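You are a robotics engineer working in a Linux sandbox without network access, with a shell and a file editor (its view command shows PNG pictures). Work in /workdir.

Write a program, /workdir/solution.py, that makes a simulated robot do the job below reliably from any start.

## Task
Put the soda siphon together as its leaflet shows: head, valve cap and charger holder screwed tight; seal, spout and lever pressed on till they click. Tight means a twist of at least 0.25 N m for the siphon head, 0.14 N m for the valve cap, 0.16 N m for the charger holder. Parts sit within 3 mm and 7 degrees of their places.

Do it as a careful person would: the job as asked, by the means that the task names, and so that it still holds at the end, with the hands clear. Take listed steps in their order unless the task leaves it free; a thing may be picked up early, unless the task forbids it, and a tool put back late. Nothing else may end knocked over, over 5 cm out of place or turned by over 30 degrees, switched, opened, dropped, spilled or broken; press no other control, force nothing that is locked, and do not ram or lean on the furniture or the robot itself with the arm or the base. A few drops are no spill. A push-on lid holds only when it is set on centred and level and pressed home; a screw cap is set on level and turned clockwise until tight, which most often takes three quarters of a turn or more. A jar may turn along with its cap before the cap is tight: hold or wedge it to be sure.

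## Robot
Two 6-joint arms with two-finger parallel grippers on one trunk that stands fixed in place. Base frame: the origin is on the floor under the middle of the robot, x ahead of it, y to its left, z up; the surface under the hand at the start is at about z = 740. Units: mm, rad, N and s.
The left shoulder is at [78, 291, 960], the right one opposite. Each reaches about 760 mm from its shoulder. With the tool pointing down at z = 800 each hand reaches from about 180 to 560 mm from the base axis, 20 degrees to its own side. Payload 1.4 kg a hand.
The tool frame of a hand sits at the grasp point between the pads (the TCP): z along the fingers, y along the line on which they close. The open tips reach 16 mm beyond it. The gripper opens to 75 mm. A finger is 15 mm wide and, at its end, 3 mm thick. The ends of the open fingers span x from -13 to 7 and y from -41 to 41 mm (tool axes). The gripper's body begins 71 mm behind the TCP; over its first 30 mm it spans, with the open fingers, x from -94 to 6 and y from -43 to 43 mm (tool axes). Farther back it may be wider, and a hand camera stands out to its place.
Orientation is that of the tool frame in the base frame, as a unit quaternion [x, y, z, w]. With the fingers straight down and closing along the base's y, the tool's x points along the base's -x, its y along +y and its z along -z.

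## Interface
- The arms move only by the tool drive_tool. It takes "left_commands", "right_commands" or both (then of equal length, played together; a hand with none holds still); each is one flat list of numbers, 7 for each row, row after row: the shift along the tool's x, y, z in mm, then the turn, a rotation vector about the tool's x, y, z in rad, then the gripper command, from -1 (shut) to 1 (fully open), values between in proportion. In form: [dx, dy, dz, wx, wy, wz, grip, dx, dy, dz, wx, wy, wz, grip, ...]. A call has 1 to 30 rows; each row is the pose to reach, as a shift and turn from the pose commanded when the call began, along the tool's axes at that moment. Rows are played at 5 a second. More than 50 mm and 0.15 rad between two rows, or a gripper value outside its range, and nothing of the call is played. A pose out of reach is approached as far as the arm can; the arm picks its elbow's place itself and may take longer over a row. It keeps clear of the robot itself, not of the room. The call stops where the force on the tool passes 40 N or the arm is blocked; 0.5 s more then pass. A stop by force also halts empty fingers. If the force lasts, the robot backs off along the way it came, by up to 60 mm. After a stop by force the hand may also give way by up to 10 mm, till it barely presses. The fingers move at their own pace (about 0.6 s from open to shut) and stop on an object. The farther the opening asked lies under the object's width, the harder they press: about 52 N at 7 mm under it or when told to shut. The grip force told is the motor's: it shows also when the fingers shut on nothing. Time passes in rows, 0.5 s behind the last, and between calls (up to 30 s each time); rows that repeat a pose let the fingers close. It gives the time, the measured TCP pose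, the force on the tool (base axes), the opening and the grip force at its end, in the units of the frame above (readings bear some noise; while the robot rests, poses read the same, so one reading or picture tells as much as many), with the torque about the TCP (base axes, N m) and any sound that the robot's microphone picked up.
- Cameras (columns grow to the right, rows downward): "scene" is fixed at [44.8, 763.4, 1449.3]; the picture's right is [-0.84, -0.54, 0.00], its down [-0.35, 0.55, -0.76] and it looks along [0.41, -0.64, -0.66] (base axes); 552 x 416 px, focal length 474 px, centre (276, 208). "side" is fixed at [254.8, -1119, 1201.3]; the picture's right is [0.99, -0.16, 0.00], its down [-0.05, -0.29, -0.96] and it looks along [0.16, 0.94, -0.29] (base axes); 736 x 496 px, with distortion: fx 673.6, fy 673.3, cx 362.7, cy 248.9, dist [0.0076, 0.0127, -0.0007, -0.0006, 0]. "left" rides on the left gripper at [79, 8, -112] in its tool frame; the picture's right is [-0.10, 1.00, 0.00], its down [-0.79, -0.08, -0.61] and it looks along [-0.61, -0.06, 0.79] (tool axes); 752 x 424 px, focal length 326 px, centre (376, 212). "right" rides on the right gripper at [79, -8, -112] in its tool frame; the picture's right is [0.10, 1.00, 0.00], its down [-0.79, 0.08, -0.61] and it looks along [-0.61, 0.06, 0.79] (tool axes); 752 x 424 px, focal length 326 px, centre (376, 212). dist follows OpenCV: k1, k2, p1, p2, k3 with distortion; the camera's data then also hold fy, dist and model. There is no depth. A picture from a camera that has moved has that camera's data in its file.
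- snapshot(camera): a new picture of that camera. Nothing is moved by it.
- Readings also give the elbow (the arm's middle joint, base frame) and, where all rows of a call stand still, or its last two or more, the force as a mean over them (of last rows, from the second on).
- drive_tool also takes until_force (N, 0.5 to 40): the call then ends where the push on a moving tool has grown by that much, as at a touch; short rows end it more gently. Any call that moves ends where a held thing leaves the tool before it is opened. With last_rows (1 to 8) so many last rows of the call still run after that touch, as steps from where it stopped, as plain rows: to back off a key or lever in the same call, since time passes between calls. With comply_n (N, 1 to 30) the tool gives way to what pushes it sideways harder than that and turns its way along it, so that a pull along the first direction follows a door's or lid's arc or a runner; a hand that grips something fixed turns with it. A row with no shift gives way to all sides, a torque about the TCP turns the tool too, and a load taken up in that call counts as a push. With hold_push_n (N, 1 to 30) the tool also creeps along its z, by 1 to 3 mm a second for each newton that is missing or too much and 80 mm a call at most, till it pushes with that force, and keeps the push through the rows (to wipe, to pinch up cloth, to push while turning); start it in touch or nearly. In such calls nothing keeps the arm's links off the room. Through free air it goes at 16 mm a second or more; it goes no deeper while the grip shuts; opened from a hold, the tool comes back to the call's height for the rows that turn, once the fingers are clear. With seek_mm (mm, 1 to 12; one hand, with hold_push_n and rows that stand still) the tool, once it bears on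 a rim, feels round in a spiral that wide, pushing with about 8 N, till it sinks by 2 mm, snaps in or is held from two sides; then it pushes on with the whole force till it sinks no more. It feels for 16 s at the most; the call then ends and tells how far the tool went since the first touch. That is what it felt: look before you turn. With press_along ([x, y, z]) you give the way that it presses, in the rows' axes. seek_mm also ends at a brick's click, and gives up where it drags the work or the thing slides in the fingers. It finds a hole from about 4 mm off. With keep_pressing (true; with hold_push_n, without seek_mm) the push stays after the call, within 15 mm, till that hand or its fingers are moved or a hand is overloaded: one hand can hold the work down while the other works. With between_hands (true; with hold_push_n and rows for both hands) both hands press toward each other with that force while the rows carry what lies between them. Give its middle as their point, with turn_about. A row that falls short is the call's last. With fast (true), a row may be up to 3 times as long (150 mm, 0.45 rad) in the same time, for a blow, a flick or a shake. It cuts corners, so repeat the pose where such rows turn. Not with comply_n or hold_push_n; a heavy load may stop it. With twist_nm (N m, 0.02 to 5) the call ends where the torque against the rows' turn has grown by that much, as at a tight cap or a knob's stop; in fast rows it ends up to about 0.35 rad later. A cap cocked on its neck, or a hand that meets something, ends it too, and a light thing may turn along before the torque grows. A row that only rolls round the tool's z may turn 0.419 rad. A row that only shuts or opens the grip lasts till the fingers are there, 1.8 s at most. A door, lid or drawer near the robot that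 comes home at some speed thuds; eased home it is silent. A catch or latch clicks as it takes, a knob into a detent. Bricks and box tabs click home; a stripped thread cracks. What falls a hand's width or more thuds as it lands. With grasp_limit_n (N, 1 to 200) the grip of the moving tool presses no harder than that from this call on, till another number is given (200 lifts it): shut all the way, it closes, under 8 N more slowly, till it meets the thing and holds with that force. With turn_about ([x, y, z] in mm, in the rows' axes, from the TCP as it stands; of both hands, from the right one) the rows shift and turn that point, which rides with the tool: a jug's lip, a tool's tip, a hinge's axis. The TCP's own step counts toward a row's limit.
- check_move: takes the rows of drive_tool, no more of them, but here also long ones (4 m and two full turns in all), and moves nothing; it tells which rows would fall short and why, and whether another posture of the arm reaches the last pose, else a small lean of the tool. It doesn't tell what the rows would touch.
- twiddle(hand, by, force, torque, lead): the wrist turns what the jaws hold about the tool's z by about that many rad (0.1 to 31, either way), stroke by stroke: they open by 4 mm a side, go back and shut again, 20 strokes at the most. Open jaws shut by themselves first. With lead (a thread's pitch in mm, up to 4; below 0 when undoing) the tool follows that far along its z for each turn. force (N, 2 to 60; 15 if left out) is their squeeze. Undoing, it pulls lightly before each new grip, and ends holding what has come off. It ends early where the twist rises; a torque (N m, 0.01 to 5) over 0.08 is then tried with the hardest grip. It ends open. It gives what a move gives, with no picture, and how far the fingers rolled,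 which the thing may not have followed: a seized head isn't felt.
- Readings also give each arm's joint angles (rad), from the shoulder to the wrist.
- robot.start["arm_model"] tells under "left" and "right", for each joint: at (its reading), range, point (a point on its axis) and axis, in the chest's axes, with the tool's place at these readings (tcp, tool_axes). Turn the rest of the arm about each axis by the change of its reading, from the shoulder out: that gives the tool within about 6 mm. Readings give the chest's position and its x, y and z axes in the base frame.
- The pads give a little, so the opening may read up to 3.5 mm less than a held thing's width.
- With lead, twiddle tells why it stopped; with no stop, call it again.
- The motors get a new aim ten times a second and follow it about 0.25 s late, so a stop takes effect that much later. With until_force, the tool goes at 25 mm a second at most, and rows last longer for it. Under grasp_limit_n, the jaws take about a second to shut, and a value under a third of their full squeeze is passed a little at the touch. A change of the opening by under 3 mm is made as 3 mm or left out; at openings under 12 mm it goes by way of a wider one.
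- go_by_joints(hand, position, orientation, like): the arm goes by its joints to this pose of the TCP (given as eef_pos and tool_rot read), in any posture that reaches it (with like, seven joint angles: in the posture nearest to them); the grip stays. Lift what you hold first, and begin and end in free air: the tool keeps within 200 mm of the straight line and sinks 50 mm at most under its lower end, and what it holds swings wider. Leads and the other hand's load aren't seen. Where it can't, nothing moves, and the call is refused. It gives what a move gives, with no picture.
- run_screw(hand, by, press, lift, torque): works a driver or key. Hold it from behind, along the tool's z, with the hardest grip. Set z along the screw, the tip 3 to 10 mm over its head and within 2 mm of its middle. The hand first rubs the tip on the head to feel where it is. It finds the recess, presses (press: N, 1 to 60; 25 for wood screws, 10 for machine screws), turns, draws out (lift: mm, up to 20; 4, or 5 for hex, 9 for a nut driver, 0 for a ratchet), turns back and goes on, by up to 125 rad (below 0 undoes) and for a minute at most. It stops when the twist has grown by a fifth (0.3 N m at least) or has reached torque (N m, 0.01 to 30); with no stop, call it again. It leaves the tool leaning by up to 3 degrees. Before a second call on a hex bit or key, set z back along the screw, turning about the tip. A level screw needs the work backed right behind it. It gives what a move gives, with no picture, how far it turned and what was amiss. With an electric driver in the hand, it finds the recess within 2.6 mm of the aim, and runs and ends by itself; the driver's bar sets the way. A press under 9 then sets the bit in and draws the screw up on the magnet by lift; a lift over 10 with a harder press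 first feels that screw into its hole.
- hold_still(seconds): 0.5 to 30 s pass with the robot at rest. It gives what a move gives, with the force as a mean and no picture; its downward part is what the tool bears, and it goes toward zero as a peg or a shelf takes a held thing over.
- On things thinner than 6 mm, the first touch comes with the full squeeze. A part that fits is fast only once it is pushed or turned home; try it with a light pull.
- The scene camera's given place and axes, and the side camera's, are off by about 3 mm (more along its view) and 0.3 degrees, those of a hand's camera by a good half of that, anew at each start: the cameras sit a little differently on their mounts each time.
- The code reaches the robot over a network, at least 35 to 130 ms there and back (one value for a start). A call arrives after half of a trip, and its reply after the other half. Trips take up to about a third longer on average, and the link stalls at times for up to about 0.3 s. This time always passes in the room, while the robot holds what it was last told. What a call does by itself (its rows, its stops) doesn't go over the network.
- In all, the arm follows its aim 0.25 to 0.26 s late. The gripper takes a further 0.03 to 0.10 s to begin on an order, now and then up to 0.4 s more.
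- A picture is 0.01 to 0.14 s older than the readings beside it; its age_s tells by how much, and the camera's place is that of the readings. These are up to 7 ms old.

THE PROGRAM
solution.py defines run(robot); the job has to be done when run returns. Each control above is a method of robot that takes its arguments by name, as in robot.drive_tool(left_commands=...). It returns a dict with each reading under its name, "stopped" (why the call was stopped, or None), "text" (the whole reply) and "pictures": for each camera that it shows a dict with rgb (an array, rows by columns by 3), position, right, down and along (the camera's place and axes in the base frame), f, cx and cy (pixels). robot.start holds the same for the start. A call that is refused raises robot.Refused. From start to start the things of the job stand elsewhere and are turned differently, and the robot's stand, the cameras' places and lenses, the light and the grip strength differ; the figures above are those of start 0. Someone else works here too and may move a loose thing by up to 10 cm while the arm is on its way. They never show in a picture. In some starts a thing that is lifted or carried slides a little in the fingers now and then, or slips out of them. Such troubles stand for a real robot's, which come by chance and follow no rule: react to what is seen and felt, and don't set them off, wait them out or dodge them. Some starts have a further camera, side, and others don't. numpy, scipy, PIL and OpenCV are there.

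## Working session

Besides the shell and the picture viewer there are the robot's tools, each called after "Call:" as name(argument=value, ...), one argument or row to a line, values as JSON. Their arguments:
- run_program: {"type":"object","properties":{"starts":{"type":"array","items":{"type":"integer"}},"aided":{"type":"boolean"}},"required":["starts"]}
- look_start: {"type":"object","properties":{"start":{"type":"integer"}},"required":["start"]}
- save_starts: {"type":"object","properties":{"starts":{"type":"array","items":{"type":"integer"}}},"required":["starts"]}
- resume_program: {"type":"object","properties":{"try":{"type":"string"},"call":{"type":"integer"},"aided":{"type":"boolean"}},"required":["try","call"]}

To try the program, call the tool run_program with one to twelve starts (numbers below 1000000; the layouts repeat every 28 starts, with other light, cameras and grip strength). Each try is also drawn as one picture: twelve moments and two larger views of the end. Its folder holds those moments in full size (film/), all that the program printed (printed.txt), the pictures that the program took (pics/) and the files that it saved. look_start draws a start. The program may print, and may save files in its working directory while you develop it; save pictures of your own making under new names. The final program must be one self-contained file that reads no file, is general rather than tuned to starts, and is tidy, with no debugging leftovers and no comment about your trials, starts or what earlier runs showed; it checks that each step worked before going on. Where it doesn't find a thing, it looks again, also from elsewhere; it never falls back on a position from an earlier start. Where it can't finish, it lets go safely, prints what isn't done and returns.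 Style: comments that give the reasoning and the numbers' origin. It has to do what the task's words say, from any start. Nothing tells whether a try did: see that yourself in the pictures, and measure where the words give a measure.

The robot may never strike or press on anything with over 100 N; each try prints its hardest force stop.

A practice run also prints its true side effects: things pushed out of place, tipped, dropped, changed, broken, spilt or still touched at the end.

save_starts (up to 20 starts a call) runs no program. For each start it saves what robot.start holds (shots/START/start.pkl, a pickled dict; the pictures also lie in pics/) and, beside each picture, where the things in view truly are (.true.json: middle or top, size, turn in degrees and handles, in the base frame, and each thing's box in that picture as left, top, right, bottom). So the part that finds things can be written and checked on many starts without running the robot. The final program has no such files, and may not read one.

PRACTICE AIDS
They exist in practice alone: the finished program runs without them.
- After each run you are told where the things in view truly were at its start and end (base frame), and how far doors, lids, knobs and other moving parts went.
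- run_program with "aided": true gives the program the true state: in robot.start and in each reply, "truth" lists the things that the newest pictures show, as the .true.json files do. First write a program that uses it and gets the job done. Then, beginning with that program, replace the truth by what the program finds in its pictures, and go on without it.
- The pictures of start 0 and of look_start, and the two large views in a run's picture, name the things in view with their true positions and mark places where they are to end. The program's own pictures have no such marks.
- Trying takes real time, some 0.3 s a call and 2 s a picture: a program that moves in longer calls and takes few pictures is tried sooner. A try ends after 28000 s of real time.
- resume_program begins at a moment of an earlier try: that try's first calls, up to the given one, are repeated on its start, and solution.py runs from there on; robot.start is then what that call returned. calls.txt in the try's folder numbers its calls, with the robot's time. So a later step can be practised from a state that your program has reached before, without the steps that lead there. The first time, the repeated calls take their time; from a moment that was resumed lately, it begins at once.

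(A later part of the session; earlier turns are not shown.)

```bash
cd /workdir && wc -l src/*.py && cat tools/ed.py && cat src/a_geometry.py src/c_arm.py
```

```text
   280 src/a_geometry.py
    84 src/b_parts.py
   141 src/c_arm.py
   134 src/d_belief.py
   219 src/e_pictures.py
   299 src/f_sight.py
   203 src/g_motion.py
   320 src/h_plans.py
   381 src/i_skills.py
   200 src/j_fasten.py
   124 src/k_job.py
    92 src/z_debug.py
  2477 total
def sub(f,a,b,n=1):
    f='/workdir/src/'+f if '/' not in f else f
    s=open(f).read(); assert a in s,(f,a); open(f,'w').write(s.replace(a,b) if n==0 else s.replace(a,b,n))
def between(f,a,b,new):
    "replaces from the start of a up to (not including) b"
    f='/workdir/src/'+f if '/' not in f else f
    s=open(f).read(); i=s.index(a); j=s.index(b,i+1) if b else len(s); open(f,'w').write(s[:i]+new+s[j:])
import functools
import itertools
import math
from dataclasses import dataclass

import cv2
import numpy as np
from scipy.sparse.csgraph import dijkstra
from scipy.spatial import ConvexHull, cKDTree
from scipy.spatial.transform import Rotation


# ---------------------------------------------------------------------------
# Poses: 4 x 4 matrices, in mm
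# ---------------------------------------------------------------------------

UP = np.array([0.0, 0.0, 1.0])
TABLE = 740.0  # height of the table, from the task


def unit(v):
    return v / np.linalg.norm(v, axis=-1, keepdims=True)


def rot(vector):
    """Rotation matrix of a rotation vector."""
    return cv2.Rodrigues(np.asarray(vector, float))[0]


def rotvec(R):
    return cv2.Rodrigues(np.ascontiguousarray(R[:3, :3]))[0].ravel()


def pose(p=(0, 0, 0), R=None):
    T = np.eye(4)
    T[:3, 3] = p
    if R is not None:
        T[:3, :3] = R[:3, :3]
    return T


def turn(axis, degrees):
    """A turn about the x, y or z axis, as a pose."""
    c, s = math.cos(math.radians(degrees)), math.sin(math.radians(degrees))
    i, j = {"x": (1, 2), "y": (2, 0), "z": (0, 1)}[axis]
    T = np.eye(4)
    T[i, i], T[i, j], T[j, i], T[j, j] = c, -s, s, c
    return T


def shift(x=0.0, y=0.0, z=0.0):
    return pose((x, y, z))


def inv(T):
    return pose(-T[:3, :3].T @ T[:3, 3], T[:3, :3].T)


def apply(T, points):
    return np.asarray(points, float) @ T[:3, :3].T + T[:3, 3]


def nudge(T, d):
    """T shifted by d[:3] and turned about its own origin by d[3:], in the outer axes."""
    return pose(T[:3, 3] + d[:3], rot(d[3:]) @ T[:3, :3])


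def gap(A, B):
    """The six numbers d for which nudge(A, d) is B."""
    return np.r_[B[:3, 3] - A[:3, 3], rotvec(B[:3, :3] @ A[:3, :3].T)]


def adjoint(T):
    """Carries a twist (shift, turn) given in the frame T to one about the outer origin."""
    (x, y, z), R = T[:3, 3], T[:3, :3]
    A = np.zeros((6, 6))
    A[:3, :3] = A[3:, 3:] = R
    A[:3, 3:] = np.array([[0, -z, y], [z, 0, -x], [-y, x, 0]]) @ R
    return A


def moved(T, twist):
    """T moved by a twist given in its own frame."""
    return T @ pose(twist[:3], rot(twist[3:]))


def blend(A, B, share):
    return nudge(A, gap(A, B) * share)


def angle(u, v):
    """Degrees between two directions."""
    return math.degrees(math.atan2(np.linalg.norm(np.cross(u, v)), np.dot(u, v)))


def swing(u, v):
    """The least rotation that takes direction u to direction v."""
    axis = np.cross(u, v)
    if np.linalg.norm(axis) < 1e-9:
        axis = np.cross(u, (0.6, 0.8, 0.0) if abs(u[2]) > 0.5 else UP)
    return rot(unit(axis) * math.radians(angle(u, v)))


def heading(v):
    return math.degrees(math.atan2(v[1], v[0]))


def wrap(degrees):
    return (degrees + 180) % 360 - 180


# ---------------------------------------------------------------------------
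# Shapes: unions of turned profiles and convex blocks
# ---------------------------------------------------------------------------

class Lathe:
    """A profile of (radius, height) corners turned about an axis; it runs from below, outward, up."""

    def __init__(self, colour, profile, at=(0, 0, 0), axis=UP, creases=True):
        self.colour, self.profile = colour, np.array(profile, float)
        self.frame = pose(at, swing(UP, unit(np.array(axis, float))))
        self.size = math.hypot(2 * self.profile[:, 0].max(), np.ptp(self.profile[:, 1]))
        step = np.diff(self.profile, axis=0)
        slope = np.arctan2(step[:, 1], step[:, 0])
        bend = np.abs(wrap(np.degrees(slope - np.roll(slope, 1))))
        # Corners that bend by under 50 degrees are shaded smoothly and show only in the outline.
        self.rings = [(*c, step[i - 1], step[i], creases and bend[i] > 50)
                      for i, c in enumerate(self.profile[:-1]) if c[0] > 0]

    def cast(self, eye, rays):
        """Distance along each ray to the first of the cone faces."""
        eye = (eye - self.frame[:3, 3]) @ self.frame[:3, :3]
        rays = rays @ self.frame[:3, :3]
        (r0, z0), (dr, dz) = self.profile[:-1].T, np.diff(self.profile, axis=0).T
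        oo, od, rise = eye[:2] @ eye[:2], (rays[:, :2] @ eye[:2])[:, None], rays[:, 2:]
        dd = 1 - rise ** 2
        a, b = dz * r0 + dr * (eye[2] - z0), dr * rise
        best = np.full(len(rays), np.inf)
        with np.errstate(invalid="ignore", divide="ignore"):
            root = np.abs(dz) * np.sqrt(dz ** 2 * (od ** 2 - dd * oo) + dd * a * a - 2 * a * b * od + b * b * oo)
            for sign in (-1, 1):
                t = (a * b - dz ** 2 * od + sign * root) / (dz ** 2 * dd - b * b)
                r, z = np.sqrt(oo + t * (2 * od + t * dd)) - r0, eye[2] + t * rise - z0
                along = (r * dr + z * dz) / (dr ** 2 + dz ** 2)
                hit = (t > 0) & (along >= 0) & (along <= 1) & (np.abs(r * dz - z * dr) < 0.01)
                best = np.minimum(best, np.where(hit, t, np.inf).min(axis=1))
        return best

    def edges(self, eye, step):
        """Points and tangents of the rings and of the outline as seen from the eye."""
        eye = (eye - self.frame[:3, 3]) @ self.frame[:3, :3]
        found = [np.zeros((6, 0))]
        for r, z, before, after, crease in self.rings:
            count = min(max(int(2 * np.pi * r / step), 8), 72)
            a = np.arange(count) * (2 * np.pi / count)
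            c, s = np.cos(a), np.sin(a)
            out, up = eye[0] * c + eye[1] * s - r, eye[2] - z
            outline = (before[1] * out - before[0] * up) * (after[1] * out - after[0] * up) < 0
            found.append(np.array([r * c, r * s, 0 * a + z, -s, c, 0 * a])[:, outline | crease])
        for (r0, z0), (dr, dz) in zip(self.profile, np.diff(self.profile, axis=0)):
            reach, a, length = dz * math.hypot(eye[0], eye[1]), dz * r0 + dr * (eye[2] - z0), math.hypot(dr, dz)
            if reach > abs(a):
                count = min(max(int(length / step), 1), 40)
                share = (np.arange(count) + 0.5) / count
                for sign in (-1, 1):
                    at = math.atan2(eye[1], eye[0]) + sign * math.acos(a / reach)
                    c, s, r, one = math.cos(at), math.sin(at), r0 + share * dr, np.full(count, 1 / length)
                    found.append(np.array([r * c, r * s, z0 + share * dz, dr * c * one, dr * s * one, dz * one]))
        found = np.hstack(found).T
        return apply(self.frame, found[:, :3]), found[:, 3:] @ self.frame[:3, :3].T

    def skin(self, step):
        """Points all over the surface, at most a step apart."""
        points = []
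        for a, b in zip(self.profile, self.profile[1:]):
            for r, z in np.linspace(a, b, int(np.linalg.norm(b - a) / step) + 1, endpoint=False):
                at = np.linspace(0, 2 * np.pi, int(2 * np.pi * r / step) + 3, endpoint=False)
                points.append(np.c_[r * np.cos(at), r * np.sin(at), 0 * at + z])
        return apply(self.frame, np.vstack(points))


class Block:
    """The convex hull of some corners."""

    def __init__(self, colour, corners):
        hull = ConvexHull(np.array(corners, float))
        self.colour, self.corners, self.facets = colour, hull.points, hull.simplices
        self.planes, self.size = np.unique(hull.equations.round(5), axis=0), np.linalg.norm(np.ptp(hull.points, axis=0))
        sides = [(hull.points[np.delete(facet, k)], hull.equations[[i, j]])
                 for i, facet in enumerate(hull.simplices) for k, j in enumerate(hull.neighbors[i])
                 if i < j and hull.equations[i, :3] @ hull.equations[j, :3] < 0.9999]
        self.ends, self.faces = (np.array(column) for column in zip(*sides))

    def cast(self, eye, rays):
        facing = rays @ self.planes[:, :3].T
        with np.errstate(invalid="ignore", divide="ignore"):
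            t = -(self.planes @ np.r_[eye, 1]) / facing
        enter, leave = np.where(facing < 0, t, 0).max(axis=1), np.where(facing >= 0, t, np.inf).min(axis=1)
        return np.where((enter > 0) & (enter <= leave), enter, np.inf)

    def edges(self, eye, step):
        outline = (self.faces[..., :3] @ eye + self.faces[..., 3]).prod(axis=1) < 0
        sharp = self.faces[..., :3].prod(axis=1).sum(axis=1) < 0.6
        starts, ways = self.ends[:, 0], self.ends[:, 1] - self.ends[:, 0]
        counts = np.minimum(np.linalg.norm(ways, axis=1) / step, 40).astype(int) * (outline | sharp)
        side = np.repeat(np.arange(len(counts)), counts)
        share = (np.arange(len(side)) - (np.cumsum(counts) - counts)[side] + 0.5) / counts[side]
        return starts[side] + share[:, None] * ways[side], unit(ways[side])

    def skin(self, step):
        points = []
        for a, b, c in self.corners[self.facets]:
            n = int(max(np.linalg.norm(b - a), np.linalg.norm(c - a), np.linalg.norm(c - b)) / step) + 1
            i, j = np.triu_indices(n + 1)
            points.append(a + i[:, None] / n * (b - a) + (n - j)[:, None] / n * (c - a))
        return np.vstack(points)


def box(colour, x, y, z):
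    return Block(colour, [(a, b, c) for a in x for b in y for c in z])


def ring(colour, inner, outer, low, high, at=(0, 0, 0)):
    return Lathe(colour, [(inner, low), (outer, low), (outer, high), (inner, high)] + [(inner, low)] * int(inner > 0), at)


def thinned(points, step):
    """One point of each cell of a grid."""
    return points[np.unique(np.floor(points / step), axis=0, return_index=True)[1]]


class Shape:
    def __init__(self, *solids, step=5.0):
        self.solids = solids
        points = np.vstack([s.skin(step) for s in solids])
        self.skin = np.vstack([thinned(points, step * 0.7), thinned(points[ConvexHull(points).vertices], step * 0.4)])
        self.middle = (points.min(axis=0) + points.max(axis=0)) / 2
        self.radius = np.linalg.norm(self.skin - self.middle, axis=1).max() + 1

    def cast(self, T, eye, rays):
        """For rays from the eye to this shape at pose T: the distance to it, and its colour there."""
        eye, rays = (eye - T[:3, 3]) @ T[:3, :3], rays @ T[:3, :3]
        depth, colour = np.full(len(rays), np.inf), np.zeros(len(rays), int)
        to = self.middle - eye
        near = np.flatnonzero(to @ to - np.maximum(rays @ to, 0) ** 2 < self.radius ** 2)
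        if len(near):
            t = np.array([s.cast(eye, rays[near]) for s in self.solids])
            depth[near] = t.min(axis=0)
            colour[near] = np.array([s.colour for s in self.solids])[t.argmin(axis=0)] * np.isfinite(depth[near])
        return depth, colour

    def edges(self, T, eye, step):
        """Edge points and tangents in the shape's own frame, hidden ones included; sparser on large solids."""
        found = [s.edges((eye - T[:3, 3]) @ T[:3, :3], max(step, s.size / 36)) for s in self.solids]
        return np.vstack([p for p, _ in found]), np.vstack([t for _, t in found])


class Assembly:
    """Several (shape, pose) bodies that show in a picture as one shape."""

    def __init__(self, bodies):
        self.bodies, self.solids = bodies, [solid for shape, _ in bodies for solid in shape.solids]
        self.middle = np.mean([apply(at, shape.middle) for shape, at in bodies], axis=0)

    def cast(self, T, eye, rays):
        return cast([(shape, T @ at) for shape, at in self.bodies], eye, rays)

    def edges(self, T, eye, step):
        found = [(at, *shape.edges(T @ at, eye, step)) for shape, at in self.bodies]
        return np.vstack([apply(at, p) for at, p, _ in found]), np.vstack([t @ at[:3, :3].T for at, _, t in found])


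def cast(bodies, eye, rays):
    """Distance and colour of the nearest of some (shape, pose) bodies along each ray."""
    depth, colour = np.full(len(rays), np.inf), np.zeros(len(rays), int)
    for shape, T in bodies:
        d, c = shape.cast(T, eye, rays)
        colour = np.where(d < depth, c, colour)
        depth = np.minimum(d, depth)
    return depth, colour


# ---------------------------------------------------------------------------
# The arms. Link lengths and joint ranges are those of robot.start["arm_model"].
# ---------------------------------------------------------------------------

SIDE = {"left": 1, "right": -1}
OTHER = {"left": "right", "right": "left"}
UPPER_ARM, FOREARM, FOREARM_BEND, WRIST = 264.0, math.hypot(245, 60), math.atan2(60, 245), 74.0
WRIST_TO_TCP = np.array([44.0, 0.0, 166.3])
JOINT_LOW = np.array([-2.583, -1.536, 0.035, -1.536, 0.035, -2.059])
JOINT_HIGH = np.array([3.019, 2.059, 3.054, 1.536, 3.107, 2.059])
DOWN = np.diag([-1.0, 1.0, -1.0, 1.0])  # fingers straight down, camera on the robot's side
OPEN = 75.0


def shoulder(hand):
    return np.array([60.0, 300.0 * SIDE[hand], 960.0])


def chain(hand, q):
    """The tool's pose, and a point and the axis of each joint."""
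    side = SIDE[hand]
    q1, q2, q3, q4, q5, q6 = np.degrees(q)
    one = pose(shoulder(hand)) @ turn("z", -side * q1)
    two = one @ shift(x=20) @ turn("y", q2)
    three = two @ shift(z=UPPER_ARM) @ turn("y", q3 - 90)
    four = three @ shift(245, 0, 60) @ turn("y", q4 - 90)
    five = four @ shift(z=-WRIST) @ turn("x", side * (q5 - 90))
    points = np.array([T[:3, 3] for T in (one, two, three, four, five, five)])
    axes = np.array([-side * UP, one[:3, 1], one[:3, 1], one[:3, 1], side * four[:3, 0], side * five[:3, 2]])
    return five @ turn("z", side * q6) @ DOWN @ pose(WRIST_TO_TCP), points, axes


def joints(hand, T):
    """The joint angles for a tool pose, or for an array of them. Out of reach, the elbow passes its limit."""
    side = SIDE[hand]
    x, y, z = np.moveaxis(T[..., :3, 3] - T[..., :3, :3] @ WRIST_TO_TCP - shoulder(hand), -1, 0)
    bearing = np.arctan2(y, x)
    c, s, M = np.cos(bearing), np.sin(bearing), np.moveaxis(T @ DOWN, (-2, -1), (0, 1))
    ahead, across = c * M[0] + s * M[1], c * M[1] - s * M[0]
    pitch, lean = np.arctan2(ahead[2], M[2, 2]), np.arcsin(np.clip(-across[2], -1, 1))
    out, up = np.hypot(x, y) - 20 + WRIST * np.sin(pitch), z + WRIST * np.cos(pitch)
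    cosine = (out ** 2 + up ** 2 - UPPER_ARM ** 2 - FOREARM ** 2) / (2 * UPPER_ARM * FOREARM)
    elbow = np.arccos(np.clip(cosine, -1, 1)) - 2 * np.maximum(cosine - 1, 0)
    q2 = np.arctan2(out, up) - np.arctan2(FOREARM * np.sin(elbow), UPPER_ARM + FOREARM * np.cos(elbow))
    q3 = elbow + FOREARM_BEND
    return np.stack([-side * bearing, q2, q3, pitch - q2 - q3 + np.pi, np.pi / 2 + side * lean,
                     side * np.arctan2(across[0], across[1])], axis=-1)


def leeway(q):
    """How far (rad) a posture is from a joint's limit or from the straight arm; below zero beyond."""
    return np.minimum(np.minimum(q - JOINT_LOW, JOINT_HIGH - q).min(axis=-1), (q[..., 2] - FOREARM_BEND) / 2)


# N m per rad by which each joint is commanded beyond where it stands, measured by pressing on the table.
# The two large joints are set lower than that, for what the links give besides.
STIFFNESS = np.array([400, 260, 220, 14, 12.5, 9])


def leading(hand, T, force):
    """The pose to command so that the fingertips, held at T, push with a force."""
    if not force.any():
        return T
    q = joints(hand, T)
    _, points, axes = chain(hand, q)
    return chain(hand, q + np.cross(axes, apply(T, (0, 0, 12)) - points) @ force / 1000 / STIFFNESS)[0]


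# One sigma of each joint's offset (rad), and of the shoulder's place (mm) and tilt (rad).
OFFSETS, SHOULDER_ERROR = np.array([0.01, 0.012, 0.02, 0.03, 0.03, 0.03]), np.array([7, 2, 2, 0.003, 0.01, 0.003])
# The joints give under the gripper's weight by about so many rad for each 100 mm of its lever, give or take half.
SAG, SAG_TERMS = np.array([0, 0.0025, 0.003, 0.012, 0.012, 0.012]), slice(30, 36)


def error_terms(hand, q):
    """The ways in which the tool may truly lie off its reading: twists about the base origin, one sigma each.

    The sizes come from comparing pictures with readings in many postures: every joint has an offset
    of 1 to 2 degrees and a smaller share that grows with its angle, the wrist sags under the
    gripper, and the shoulder may sit up to a centimetre off.
    """
    T, points, axes = chain(hand, q)
    spins = np.hstack([np.cross(points, axes), axes])
    swung = q - (0, 0.5, 1.5, 0.8, 1.57, 0)
    weight = np.cross(apply(T, (-30, 0, -100)) - points, -UP) / 100
    sag = (weight * axes).sum(axis=1)
    factors = [OFFSETS, 0.008 * np.sin(swung), 0.008 * (1 - np.cos(swung)), 0.002 * np.sin(2 * swung),
               sag * SAG / 2]
    terms = [spins * f[:, None] for f in factors]
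    terms.insert(1, adjoint(pose(shoulder(hand))).T * SHOULDER_ERROR[:, None])
    terms.append(adjoint(T).T * np.array([1, 1, 1, 0.002, 0.002, 0.002])[:, None])
    return np.vstack(terms).T


def camera_mount(hand):
    """Where the hand's camera sits in the tool frame, from the task."""
    s = SIDE[hand]
    right, along = unit(np.array([-0.0965 * s, 0.9953, 0.0008 * s])), unit(np.array([-0.6096, -0.0598 * s, 0.7905]))
    down = unit(np.cross(along, right))
    return pose((79.3, 8 * s, -112.2), np.c_[np.cross(down, along), down, along])


# A finger's sections as (z, x of its back, thickness), measured in pictures; its front lies at x = 6.
FINGER_SECTIONS = [(16, -3.4, 1.9), (8.8, -11.7, 3.8), (-12.3, -26.6, 7.5), (-38, -43.9, 18.3), (-54, -64, 25),
                   (-71, -94, 25)]


def finger_blocks(side):
    def section(z, back, thick):
        return [(6, 0, z), (6, side * thick, z), (back, 0, z), (back, side * min(thick, 3), z)]
    return [Block(ROBOT, section(*a) + section(*b)) for a, b in zip(FINGER_SECTIONS, FINGER_SECTIONS[1:])]


def palm_solids(hand):
    """The gripper's body, its motors, and the camera on its stalk, as the other hand's camera shows them."""
    return [box(ROBOT, (-100, 8), (-48, 48), (-92, -68)), ring(ROBOT, 0, 31, -200, -92, (-44, 0, 0)),
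            box(ROBOT, (-14, 75), (-12, 12), (-130, -120)),
            Block(ROBOT, apply(camera_mount(hand), box(ROBOT, (-15, 15), (-15, 15), (-28, -1)).corners))]


FINGERS = {side: Shape(*finger_blocks(side), step=3) for side in (-1, 1)}
FINGERTIPS = {side: Shape(*finger_blocks(side)[:3]) for side in (-1, 1)}
PALMS = {hand: Shape(*palm_solids(hand), step=10) for hand in SIDE}

# The plate that carries the arms, the mast and the shoulders, as check_move feels them.
TRUNK = Shape(box(ROBOT, (-20, 150), (-460, 460), (780, 848)), box(ROBOT, (-20, 45), (-70, 70), (848, 1400)),
              *[ring(ROBOT, 0, 50, 848, 1000, shoulder(hand) * (1, 1, 0)) for hand in SIDE], step=14)


def gripper(hand, T, opening):
    """The (shape, pose) bodies of a hand."""
    return [(FINGERS[side], T @ shift(y=side * opening / 2)) for side in (-1, 1)] + [(PALMS[hand], T)]


def limbs(hand, q):
    """Middles and radii of balls that cover the forearm, the wrist and the motor that stands out from it."""
    _, points, axes = chain(hand, q)
    return (np.vstack([np.linspace(points[2], points[3], 7), points[4] + np.outer((0, 40, 75), SIDE[hand] * axes[4])]),
            np.r_[np.linspace(75, 42, 7), 40, 42, 44])
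```

```bash
cd /workdir && cat src/g_motion.py
```

```text
# ---------------------------------------------------------------------------
# Keeping clear of things, and moving
# ---------------------------------------------------------------------------

class Trouble(Exception):
    """A step didn't go as it should. The caller makes things safe and tries again."""


BALL = unit(Shape(box(ROBOT, (-1, 1), (-1, 1), (-1, 1)), step=0.6).skin)
LEVERS = np.array([750, 700, 500, 300, 230, 150])  # the most that a point of the hand moves per rad of each joint
NEAR, FAR = 14.0, 50.0  # clearance beyond this doesn't matter to a hand at work, and to one on its way


@functools.cache
def hand_points(hand, opening, coarse):
    """Points over a hand and the margin that each needs: none at the fingertips, 6 mm from the palm back."""
    points = np.vstack([apply(T, shape.skin) for shape, T in gripper(hand, pose(), opening)])
    tips = points[:, 2] > -25
    points = np.vstack([thinned(points[tips], 6 if coarse else 2.5), thinned(points[~tips], 14 if coarse else 10)])
    return points, np.interp(points[:, 2], (-70, -15), (6, 0))


class Room:
    """All that one arm and its load have to keep clear of, as a cloud of points. The other may yet sink by drop."""

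    def __init__(self, sight, hand, *but, drop=0):
        self.sight, self.hand, other = sight, hand, OTHER[hand]
        names = [name for name in sight.things() if name not in but]
        clouds = {name: apply(sight.pose(name), SHAPES[name].skin) for name in names}
        load = [clouds.pop(name) for name in names if sight.root(name) == hand]
        self.load = thinned(apply(inv(sight.pose(hand)), np.vstack(load)), 5) if load else np.zeros((0, 3))
        if other not in but:
            arm = np.vstack([apply(sight.pose(other), hand_points(other, round(sight.opening[other]), False)[0])]
                            + [middle + radius * BALL for middle, radius in zip(*limbs(other, sight.q[other]))]
                            + [clouds.pop(name) for name in names if sight.root(name) == other])
            clouds[other] = np.vstack([arm - sunk * UP for sunk in np.linspace(0, drop, math.ceil(drop / 15) + 1)])
        self.tree = cKDTree(np.vstack([TRUNK.skin, *clouds.values()]))

    def clearance(self, T, q, opening, travelling=False):
        """The least distance to anything. The table and the load count only for a travelling arm."""
        (points, margins), (middles, radii) = hand_points(self.hand, round(opening), travelling), limbs(self.hand, q)
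        if travelling:
            points, margins = np.vstack([points, self.load]), np.r_[margins, np.zeros(len(self.load))]
        points = apply(T, points)
        above = min(points[:, 2].min(), (middles[:, 2] - radii).min()) - self.sight.floor
        far = FAR if travelling else NEAR
        return min((self.tree.query(points, distance_upper_bound=far + 6)[0] - margins).min(), far,
                   (self.tree.query(middles)[0] - radii).min(), above / 2 if travelling else far * (above > 0.7))

    def clearance_at(self, q):
        T = self.sight.corrected(self.hand, chain(self.hand, q)[0], error_terms(self.hand, q))
        return self.clearance(T, q, self.sight.opening[self.hand], True)

    def route(self, start, end):
        """Joint angles to pass through on a short way that keeps 20 mm clear, less only near its ends."""
        ends = [(q, self.clearance_at(q) - 1.5) for q in (start, end)]

        def slack(q):
            return self.clearance_at(q) - min(20, *[spare + 0.05 * np.abs(q - at) @ LEVERS for at, spare in ends])

        def passable(a, b):
            way, length = 0, np.abs(b - a) @ LEVERS + 1e-6
            while way < length:
                spare = slack(a + (b - a) * way / length)
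                if spare < 0:
                    return False
                way += spare + 8
            return True

        nodes, known, chance = [start, end], {}, self.sight.chance
        for q, up, back in itertools.product((start, end), (0, 60, 140), (0, 70)):
            nodes.append(joints(self.hand, shift(z=up) @ chain(self.hand, q)[0] @ shift(z=-back)))
        for _ in range(8):
            nodes[2:] = [q for q in np.clip(nodes[2:], JOINT_LOW + 0.06, JOINT_HIGH - 0.06)
                         if q[2] > FOREARM_BEND + 0.15 and chain(self.hand, q)[0][0, 3] > 170 and slack(q) > 0]
            cost = np.linalg.norm((np.array(nodes)[:, None] - nodes) * LEVERS, axis=2) + 80
            while True:
                total, before = dijkstra(cost, indices=1, return_predecessors=True)
                if np.isinf(total[0]):
                    break
                path = [0]
                while path[-1] != 1:
                    path.append(before[path[-1]])
                for i, j in zip(path, path[1:]):
                    key = frozenset((nodes[i].tobytes(), nodes[j].tobytes()))
                    if key not in known:
                        known[key] = passable(nodes[i], nodes[j])
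                    if not known[key]:
                        cost[i, j] = cost[j, i] = np.inf
                        break
                else:
                    return [nodes[i] for i in path]
            nodes += [start + (end - start) * chance.random() + chance.normal(0, 0.4, 6) for _ in range(20)]
        raise Trouble(f"there is no clear way for the {self.hand} arm")


class Arms(Sight):
    """Moves the hands to where they are truly wanted, as far as the arms' errors are known."""

    def __init__(self, robot):
        super().__init__()
        self.robot, self.grip, self.chance = robot, dict.fromkeys(SIDE, OPEN), np.random.default_rng(0)
        self.force = {hand: np.zeros(3) for hand in SIDE}  # what each hand is made to push with
        self.floor = TABLE + 185  # till the table has been seen, the bottle may stand anywhere
        self.clicked = False
        self.take(robot.start)

    def take(self, reply):
        self.last = reply
        self.clicked |= any(sound in reply.get("heard", "") for sound in ("snap", "click"))
        for hand in SIDE:
            T = pose(reply[hand + "_eef_pos"], Rotation.from_quat(reply[hand + "_tool_rot"]).as_matrix())
            self.note(hand, T, np.delete(reply[hand + "_joint angles"], 2))
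            self.opening[hand] = reply[hand + "_gripper_width"]
        return reply

    def snap(self, hand):
        return self.develop(hand, self.robot.snapshot(camera=hand)["pictures"][hand])

    def play(self, hand, readings, force=None, **options):
        """Sends the tool through poses as it reads them, and changes its push to a force on the way.

        The poses count from the present reading, so a sag or a push stays.
        """
        forces = np.linspace(self.force[hand], self.force[hand] if force is None else force, len(readings) + 1)
        sent, *goals = [leading(hand, T, push) for T, push in zip([self.read[hand], *readings], forces)]
        grip = 2 * self.grip[hand] / OPEN - 1
        rows = [float(value) for T in inv(sent) @ goals for value in (*T[:3, 3], *rotvec(T), grip)]
        reply = self.take(self.robot.drive_tool(**{hand + "_commands": rows}, **options))
        # After a stop the robot commands the pose that it reads, which ends any push.
        self.force[hand] = forces[-1] * (not reply["stopped"])
        return reply

    def bear(self, hand, force):
        """Pushes with a force on what the hand touches or holds."""
        return self.play(hand, [self.read[hand]] * (2 + int(np.linalg.norm(force - self.force[hand]) / 3)), force)

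    def follow(self, hand, way, pace):
        """Follows a way (from 0..1 to a reading) at so many mm a row, easing in and out; nothing may stop it."""
        marks = [way(share) for share in np.linspace(0, 1, 9)]
        steps = np.array([gap(a, b) for a, b in zip(marks, marks[1:])]).reshape(-1, 2, 3)
        count = int(8 * (np.linalg.norm(steps, axis=2) / (pace, 0.0028 * pace)).max() * np.pi / 2) + 1
        shares = np.r_[(1 - np.cos(np.linspace(0, np.pi, count + 1)[1:])) / 2, 1]
        for part in np.array_split(shares, len(shares) // 24 + 1):
            if self.play(hand, [way(share) for share in part])["stopped"]:
                raise Trouble(f"the {hand} arm was stopped")
            # The soft wrist may be held back by centimetres without a stop, and has to be eased off then.
            short = gap(self.read[hand], way(part[-1]))[:3]
            if np.linalg.norm(short) > 25:
                self.step(hand, -1.4 * short, 10)
                raise Trouble(f"the {hand} arm was held back")

    def slide(self, hand, goal, pace=20.0):
        """Moves the tool along a straight line."""
        start = self.pose(hand)
        if min(leeway(self.posture(hand, blend(start, goal, share))) for share in (0.5, 1)) < -0.03:
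            raise Trouble(f"the {hand} arm can't reach where it should")
        self.follow(hand, lambda share: self.reading_for(hand, blend(start, goal, share)), pace)

    def withdraw(self, hand, far):
        """Draws the tool straight back, as much of the way as the arm can."""
        goals = self.pose(hand) @ np.array([shift(z=-back) for back in np.linspace(0, far, 8)])
        self.slide(hand, goals[np.cumprod(leeway(self.posture(hand, goals[1:])) > -0.015).sum()])

    def step(self, hand, way, pace=3.0, **options):
        """Shifts the tool from where it was last sent, without turning it."""
        count = min(int(np.linalg.norm(way) / pace) + 1, 28)
        shares = [*np.arange(1, count + 1) / count, 1]
        return self.play(hand, [pose(share * np.array(way)) @ self.read[hand] for share in shares], **options)

    def spin(self, hand, middle, degrees, **options):
        """Turns the tool clockwise about an upright axis; tells how far it went."""
        start = self.pose(hand)
        self.play(hand, [self.reading_for(hand, pose(middle) @ turn("z", -a) @ pose(-middle) @ start)
                         for a in np.linspace(0, degrees, int(abs(degrees) / 6) + 2)[1:]], **options)
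        return -math.degrees(gap(start, self.pose(hand))[5])

    def settle(self, hand, goal, point=(0, 0, 12), within=0.5):
        """Brings a point of the tool near its goal.

        Friction lets each move land some 0.4 mm off by chance, so only a share of each miss is made up for.
        """
        for _ in range(6):
            miss = apply(goal, point) - apply(self.pose(hand), point)
            if np.linalg.norm(miss * (1, 1, 0.6)) < within:
                break
            self.step(hand, miss * np.interp(np.linalg.norm(miss), (1, 3), (0.5, 0.9)))

    def travel(self, hand, goal):
        """Takes the tool to a goal by a way that is clear."""
        end = joints(hand, self.reading_for(hand, goal))
        if leeway(end) < -0.02:
            raise Trouble(f"the {hand} arm can't reach where it should")
        path = Room(self, hand).route(joints(hand, self.read[hand]), end)
        for b in path[1:]:
            a = joints(hand, self.read[hand])
            self.follow(hand, lambda share: chain(hand, a + (b - a) * share)[0], 40.0)

    def fingers(self, hand, opening, **options):
        self.grip[hand] = min(opening, OPEN)
        self.play(hand, [self.read[hand]] * 3, **options)
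```

```bash
cd /workdir && cat src/i_skills.py
```

```text
# ---------------------------------------------------------------------------
# Looking, picking up and setting down
# ---------------------------------------------------------------------------

def aimed(hand, x, y, z, yaw, lean):
    """A tool pose of the left hand, or its mirror image for the right one."""
    return shift(x, SIDE[hand] * y, z) @ turn("z", SIDE[hand] * yaw) @ turn("y", -lean) @ DOWN


# These six views of each hand cover the table in reach, and their turns show the wrist's errors.
SURVEY = [(290, 190, 1010, 0, -2), (380, 220, 1030, 0, 14), (470, 220, 1050, 0, 30), (400, 90, 1000, 80, 0),
          (430, 330, 1000, -80, 0), (330, 300, 995, 90, -12)]
PARKED = (300, 430, 1030, 30, 14)
SQUEEZE = {"bottle": 200, "gasket": 10, "seal": 4, "spring": 10}  # N; rubber and the spring would give


class Hands(Planner):
    def __init__(self, robot):
        super().__init__(robot)
        self.held = dict.fromkeys(SIDE)  # the Hold that each hand grips

    def load(self, hand):
        return next((name for name in self.things() if self.parent[name] == hand), None)

    def look(self, hands, *wanted):
        """Takes pictures and learns from all in them. Tells which things were seen in place and which missed."""
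        pictures, seen = [self.snap(hand) for hand in hands], {}
        for name in wanted:
            if name not in SPINS and self.parent[name] == "head":
                self.find_swing(name, pictures)
        for picture in pictures:
            for name, there in self.see(picture, wanted).items():
                seen[name] = there or seen.get(name, False)
        return seen

    def miss(self, name):
        self.strayed.add(name)
        return Trouble(f"the {name} isn't where it was")

    def park(self, hand):
        goal = aimed(hand, *PARKED)
        if np.linalg.norm(gap(self.pose(hand), goal)[:3]) > 30:
            self.travel(hand, goal)

    def survey(self):
        """Pictures of the whole table. Every survey after the first takes them from a little elsewhere."""
        pictures, aside = [], np.array([40, 60, 15, 25, 5]) * bool(self.support)
        for hand in SIDE:
            self.park(hand)
        for hand in [hand for hand in SIDE if not self.held[hand]]:
            self.grip[hand] = OPEN
            for view in SURVEY:
                goal = aimed(hand, *(view + aside * self.chance.uniform(-1, 1, 5)))
                q = self.posture(hand, goal)
                if leeway(q) > 0 and Room(self, hand).clearance(goal, q, OPEN, True) > 20:
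                    self.travel(hand, goal)
                    pictures.append(self.snap(hand))
                    self.see_fingers(pictures[-1])
                    self.see(pictures[-1], [])
            self.park(hand)
        return pictures

    def close_views(self, hand, spot, radius):
        """Goes on to each of two views of a spot that lie at a wide angle."""
        across = None
        self.park(OTHER[hand])
        self.grip[hand] = OPEN
        for _ in range(2):
            if (view := self.viewpoint(hand, spot, radius, across)) is not None:
                self.travel(hand, view)
                yield
                across = spot - self.pose(hand + " eye")[:3, 3]

    def free_hand(self, spot):
        hand = "left" if spot[1] > 0 else "right"
        return OTHER[hand] if self.held[hand] else hand

    def inspect(self, name):
        """Seeks a thing in close pictures of where it was thought to be."""
        self.strayed.add(name)
        spot, pictures = apply(self.pose(name), SHAPES[name].middle), []
        hand, stack = self.free_hand(spot), name in self.parent.values()
        for _ in self.close_views(hand, spot + 40 * stack * UP, SHAPES[name].radius):
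            pictures.append(self.snap(hand))
            self.see(pictures[-1], [])
        if pictures and stack:
            self.find_siphon(pictures)
        elif pictures:
            self.find(pictures, [name], spot)

    def seek(self, name):
        """Looks for a thing where it last was, then all over the table. What shows but faintly gets a close look."""
        if name in self.parent:
            self.inspect(name)
        if name in self.strayed and name not in self.parent.values():
            self.find(self.survey(), [name])
            if name not in self.strayed and self.support[name] < 0.6:
                self.inspect(name)
        if name in self.strayed:
            if not self.parent.get(name):
                raise Trouble(f"the {name} is nowhere to be seen")
            self.strayed.remove(name)  # it hasn't fallen off the siphon, so it is still on there

    def begin(self):
        """Finds all things on the table."""
        for hand in SIDE:
            x, y, z = self.read[hand][:3, 3]
            if z < 985 and self.floor > TABLE:
                self.slide(hand, pose((min(x, 400), y, 990), self.read[hand]))
        if self.floor > TABLE:
            pictures = self.survey()
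            # The boldest things set the cameras right. The leaflet comes next, as its print may pass for a small part.
            self.find(pictures, list(CUES)[:7])
            if "bottle" in self.strayed:
                raise Trouble("the bottle is nowhere to be seen")
            self.find_leaflet(pictures)
            self.find_table(pictures)
            self.find(pictures)
            self.floor = TABLE
        for name in SEATS:
            if name in self.strayed or self.support[name] < 0.5:
                self.seek(name)
                self.support[name] = 1

    def close_in(self, name, hand, T, opening, stops):
        """Brings a hand to the pose T on a thing, looking anew when it is so many mm from there."""
        anchors = {name} | ({"head"} if self.parent[name] == "head" else set())
        for back in stops:
            self.slide(hand, self.pose(name) @ T @ shift(z=-back))
            self.unsettle(name, 1 + back / 12)
            seen = self.look([hand], *anchors)
            if {seen[anchor] for anchor in anchors if anchor in seen} == {False}:
                raise self.miss(self.root(name))
            self.grip[hand] = opening
        goal = self.pose(name) @ T
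        self.slide(hand, goal, 8)
        self.settle(hand, goal, within=0.7)

    def squeeze(self, name, hand, width, force):
        self.fingers(hand, 0, grasp_limit_n=force)
        if not self.grips(hand, width):
            raise self.miss(self.root(name))

    def grips(self, hand, width):
        """Whether the fingers have stopped on something so wide. The pads give by up to 3.5 mm."""
        return max(width - 5, 0.6) < self.opening[hand] < width + 3

    def pick(self, name, grasp):
        hand, lift = grasp.hand, 25
        if self.parent[name]:
            lift = max(SEATS[name].entry + HOVER - self.height(name), 5)
        self.park(OTHER[hand])
        self.grip[hand] = OPEN
        self.travel(hand, self.pose(name) @ grasp.T @ shift(z=-BACK))
        self.close_in(name, hand, grasp.T, grasp.opening, (BACK, 18))
        self.squeeze(name, hand, grasp.hold.width, SQUEEZE.get(name, 30))
        # The pads centre the part between them and set its sides along them.
        pads = pose(apply(self.pose(name), grasp.hold.frame[:3, 3]), self.pose(hand))
        off = apply(inv(self.pose(hand)), pads[:3, 3])[1]
        self.hang(name, hand, pose(-off * pads[:3, 1]) @ self.pose(name), pads, (1, 0, 1, 1, 1, 1),
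                  sigmas((0.5, 0.2, 0.5), (0.5, 1.5, 0.5)))
        self.held[hand] = grasp.hold
        goal = shift(z=lift) @ self.pose(hand)
        self.slide(hand, goal, 8)
        self.settle(hand, goal, within=6)  # a load makes the wrist sag
        self.look([hand], name)

    def aim(self, kind, name, T):
        """The pose, spun as suits the arm, in which to leave a held part at a station; None if there is none."""
        hand, grasp = self.parent[name], inv(self.local[name])
        family = Family(self.held[hand], 0, spins(10 if name in SPINS else 360) @ grasp)
        _, best = kind(self, {hand: Room(self, hand, OTHER[hand])}, name, T, [family], 0.2).best(hand, 0)
        return None if best is None else T @ best @ inv(grasp)

    def let_go(self, name, parent, T, spread, play):
        hand = self.parent[name]
        self.fingers(hand, self.held[hand].width + 2 * play)
        self.add(name, parent, inv(self.pose(parent)) @ T, spread)
        self.held[hand] = None

    def set_down(self, name, T=None):
        """Puts a held thing on the table: at a pose if that can be done, else wherever it can."""
        anywhere = (resting(name, tilt, *spot, degrees)
                    for spot in itertools.islice(self.free_spots(name, SHAPES[name].radius), 6)
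                    for tilt in RESTS[name] for degrees in range(0, 360, 30))
        aims = (self.aim(OnTable, name, T) for T in itertools.chain([] if T is None else [T], anywhere))
        hand, T = self.parent[name], next((T for T in aims if T is not None), None)
        if T is None:
            raise Trouble(f"the {name} can't be set down")
        self.park(OTHER[hand])
        self.travel(hand, shift(z=25) @ T @ inv(self.local[name]))
        self.unsettle(name)
        self.look([hand], name)
        goal = shift(z=4) @ T @ inv(self.local[name])
        self.slide(hand, goal, 8)
        self.step(hand, (0, 0, TABLE - 1 - apply(self.pose(name), SHAPES[name].skin)[:, 2].min()), 1.5)
        off = gap(T, self.pose(name))[:3]
        if np.linalg.norm(off) > 8 or apply(self.pose(name), SHAPES[name].skin)[:, 2].min() > TABLE + 3:
            self.vacant &= np.linalg.norm(PLACES - T[:2, 3], axis=2) > 30
            self.step(hand, 30 * UP)
            raise Trouble(f"the {name} doesn't come down on the table")
        T = pose(off * (1, 1, 0)) @ T
        self.let_go(name, None, T, resting_spread(name, T, 4, 4), PLAY)
        self.withdraw(hand, BACK)
        self.loosen(hand, sigmas(2, 0.3))
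        if not self.look([hand], name).get(name):
            self.seek(name)

    def hemmed(self, spot):
        """How many of the parts round a spot no hand could take, each in its turn, if the bottle stood there."""
        start, names, count = self.local["bottle"], list(SEATS), 0
        self.local["bottle"] = shift(*spot, TABLE)
        for k, name in enumerate(names):
            if math.dist(self.pose(name)[:2, 3], spot) < 250:
                count += OnTable(self, self.rooms(*names[:k]), name, self.pose(name), families(name)).least() > 7
        self.local["bottle"] = start
        return count

    def move_bottle(self):
        """Stands the bottle where both arms can work on it, and it is in the way of as little as may be."""
        if self.parent["bottle"]:
            return self.set_down("bottle")
        rooms, kinds = self.rooms(), families("bottle")
        here = OnTable(self, rooms, "bottle", self.pose("bottle"), kinds)
        for spot in sorted(itertools.islice(self.free_spots("bottle", 45), 4), key=self.hemmed):
            if np.linalg.norm(spot - here.T[:2, 3]) < 25:
                return
            there = OnTable(self, rooms, "bottle", shift(*spot, TABLE), kinds)
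            if grasp := transfer(here, there):
                self.pick("bottle", grasp)
                return self.set_down("bottle", there.T)

    def fetch(self, name):
        """Takes a part in hand so that it can be fitted, by way of the table if need be."""
        for _ in range(3):
            grasp, stop = self.plan(name)
            if grasp is None:
                grasp, stop = self.plan(name, 0.45)
            if grasp is None:
                self.strayed.add(name)  # it may not lie quite as it seemed to
                raise Trouble(f"there is no way to take the {name}")
            self.pick(name, grasp)
            if stop is None:
                return
            self.set_down(name, stop.T)
        raise Trouble(f"the {name} doesn't come to lie as it should")


# ---------------------------------------------------------------------------
# Fitting the parts
# ---------------------------------------------------------------------------

class Fitter(Hands):
    def __init__(self, robot):
        super().__init__(robot)
        self.seated, self.done = set(), []  # parts that are on their seats, and those that need nothing more

    def tool_for(self, name, height, aside=(0, 0, 0), spun=None):
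        """The tool's pose that has the held part above its seat."""
        seat = self.seat(name)
        if name in SPINS:
            seat = seat @ turn("z", heading((inv(seat) @ (self.pose(name) if spun is None else spun))[:3, 0]))
        return pose(aside) @ seat @ shift(z=height) @ inv(self.local[name])

    def watch(self, hand, spot, drop):
        """Brings the other hand's camera to see a spot from the side, leaving this hand room to go down."""
        other = OTHER[hand]
        view = self.viewpoint(other, spot, 12, spot - self.pose(hand + " eye")[:3, 3], drop)
        if view is not None:
            self.grip[other] = OPEN
            self.travel(other, view)

    def carry(self, name):
        """Takes a held part to just above its entry, with the other hand watching."""
        hand, entry, T = self.parent[name], SEATS[name].entry, self.aim(OnSeat, name, self.seat(name))
        if T is None:
            self.set_down(name)
            raise Trouble(f"the {name} can't be fitted as it was held")
        self.park(OTHER[hand])
        self.travel(hand, self.tool_for(name, entry + HOVER + 3, spun=T))
        self.watch(hand, apply(T, (0, 0, entry + 3)), self.height(name))

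    def sight(self, name, doubt):
        """Looks with both cameras at a held part and its seat, which may both have moved a little."""
        hand, base = self.parent[name], SEATS[name].parent
        for share in (doubt, 4):
            self.unsettle(name, share)
            self.unsettle(base, share / 2)
            seen = self.look([hand, OTHER[hand]], name, base)
            if seen.get(name, True) and seen.get(base, True):
                return
        if not seen.get(base, True):
            raise self.miss("bottle")
        raise Trouble(f"the {name} has turned in the fingers")

    def lower(self, name, goal, aside):
        """Lowers a held part towards a height above its seat; tells whether it got there.

        The arm is a spring of 1 to 3 N/mm, so a part that is caught shows as a lag behind the command. Short steps
        keep that lag, and the push, small.
        """
        hand, lag = self.parent[name], -1.0  # friction alone takes up a millimetre when the arm turns back
        while (now := self.height(name)) > goal + 0.7:
            way = gap(self.pose(name), self.seat(name))[:3] + aside
            down = min(2.5 if now > SEATS[name].entry - 16 or lag > 1 else 8, max(now - goal, 1.5))
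            self.step(hand, (*np.clip(0.4 * way[:2], -0.5, 0.5), -down), max(down / 3, 1.3))
            lag = max(lag + down - (now - self.height(name)), 0)
            if lag > 2.8:
                return False
        return True

    def insert(self, name):
        """Pecks at a seat till the part goes in as far as the fingers allow.

        The closest fits have 0.4 mm of play, and both the pictures and each move are off by about as much. So a
        part that is caught is lifted a little and tried again close by, in a widening pattern.
        """
        hand, level = self.parent[name], SEATS[name].entry
        self.sight(name, 1.5)
        self.slide(hand, self.tool_for(name, level + HOVER), 6)
        for peck in range(20):
            aside = 0.25 * math.sqrt(peck) * turn("z", 137.5 * peck)[:3, 0]
            if peck % 5 == 0:
                self.slide(hand, self.tool_for(name, level + 4), 4)
                self.sight(name, 0.5 if peck else 0.2)
            self.slide(hand, self.tool_for(name, level + 3, aside), 4)
            self.settle(hand, self.tool_for(name, level + 2, aside), self.local[name][:3, 3])
            goal = release_height(name, inv(self.local[name]), self.held[hand].width) + 1
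            if self.lower(name, goal, aside):
                # A light part may have been pushed up between the pads instead.
                self.sight(name, 1)
                if self.height(name) < goal + 2.5:
                    return
            level = min(self.height(name) + 0.5, SEATS[name].entry)
        raise Trouble(f"the {name} doesn't go in")

    def proud(self, name):
        """How far above its seat a part stands that has been set on but not yet fastened."""
        return 0 if name in CLICKS and self.clicked else SEATS[name].loose

    def release(self, name):
        """Lets a part go in its seat, and checks that it stays there."""
        hand = self.parent[name]
        T = self.tool_for(name, self.proud(name)) @ self.local[name]
        # A spout or lever droops by 6 degrees on its pin, and may swing on it.
        spread = sigmas((0.7, 0.7, 2), (1.5, 1.5, 3) if name in SPINS else (2, 5, 0))
        self.let_go(name, SEATS[name].parent, T, np.diag(spread ** 2), 3)
        self.withdraw(hand, 35)
        self.check(name, [hand, OTHER[hand]])

    def sits(self, name, hands):
        """Whether a part is seen to be set on as it should, or is hidden in its seat."""
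        def looks():
            if hands:
                yield hands
                self.loosen(name, sigmas((1.5, 1.5, 5), 5))
                yield hands
            spot = apply(self.seat(name), (0, 0, SEATS[name].entry))
            hand = self.free_hand(spot)
            for _ in self.close_views(hand, spot, 15):
                yield [hand]

        seen = None
        for cameras in looks():
            seen = self.look(cameras, name, SEATS[name].parent).get(name)
            off = inv(self.seat(name)) @ self.pose(name)
            # A part on its way home is no worse off than one that has just been set on.
            if (seen is not False and np.abs(off[:2, 3]).max() < 2.7 and -2.7 < off[2, 3] < self.proud(name) + 2.7
                    and angle(off[:3, 2], UP) < (5 if name in SPINS else 12)):
                self.seated.add(name)
                return True
        self.seated.discard(name)
        if not seen:
            self.strayed.add(name)
        return False

    def check(self, name, hands):
        if not self.sits(name, hands):
            raise Trouble(f"the {name} doesn't sit as it should")
```

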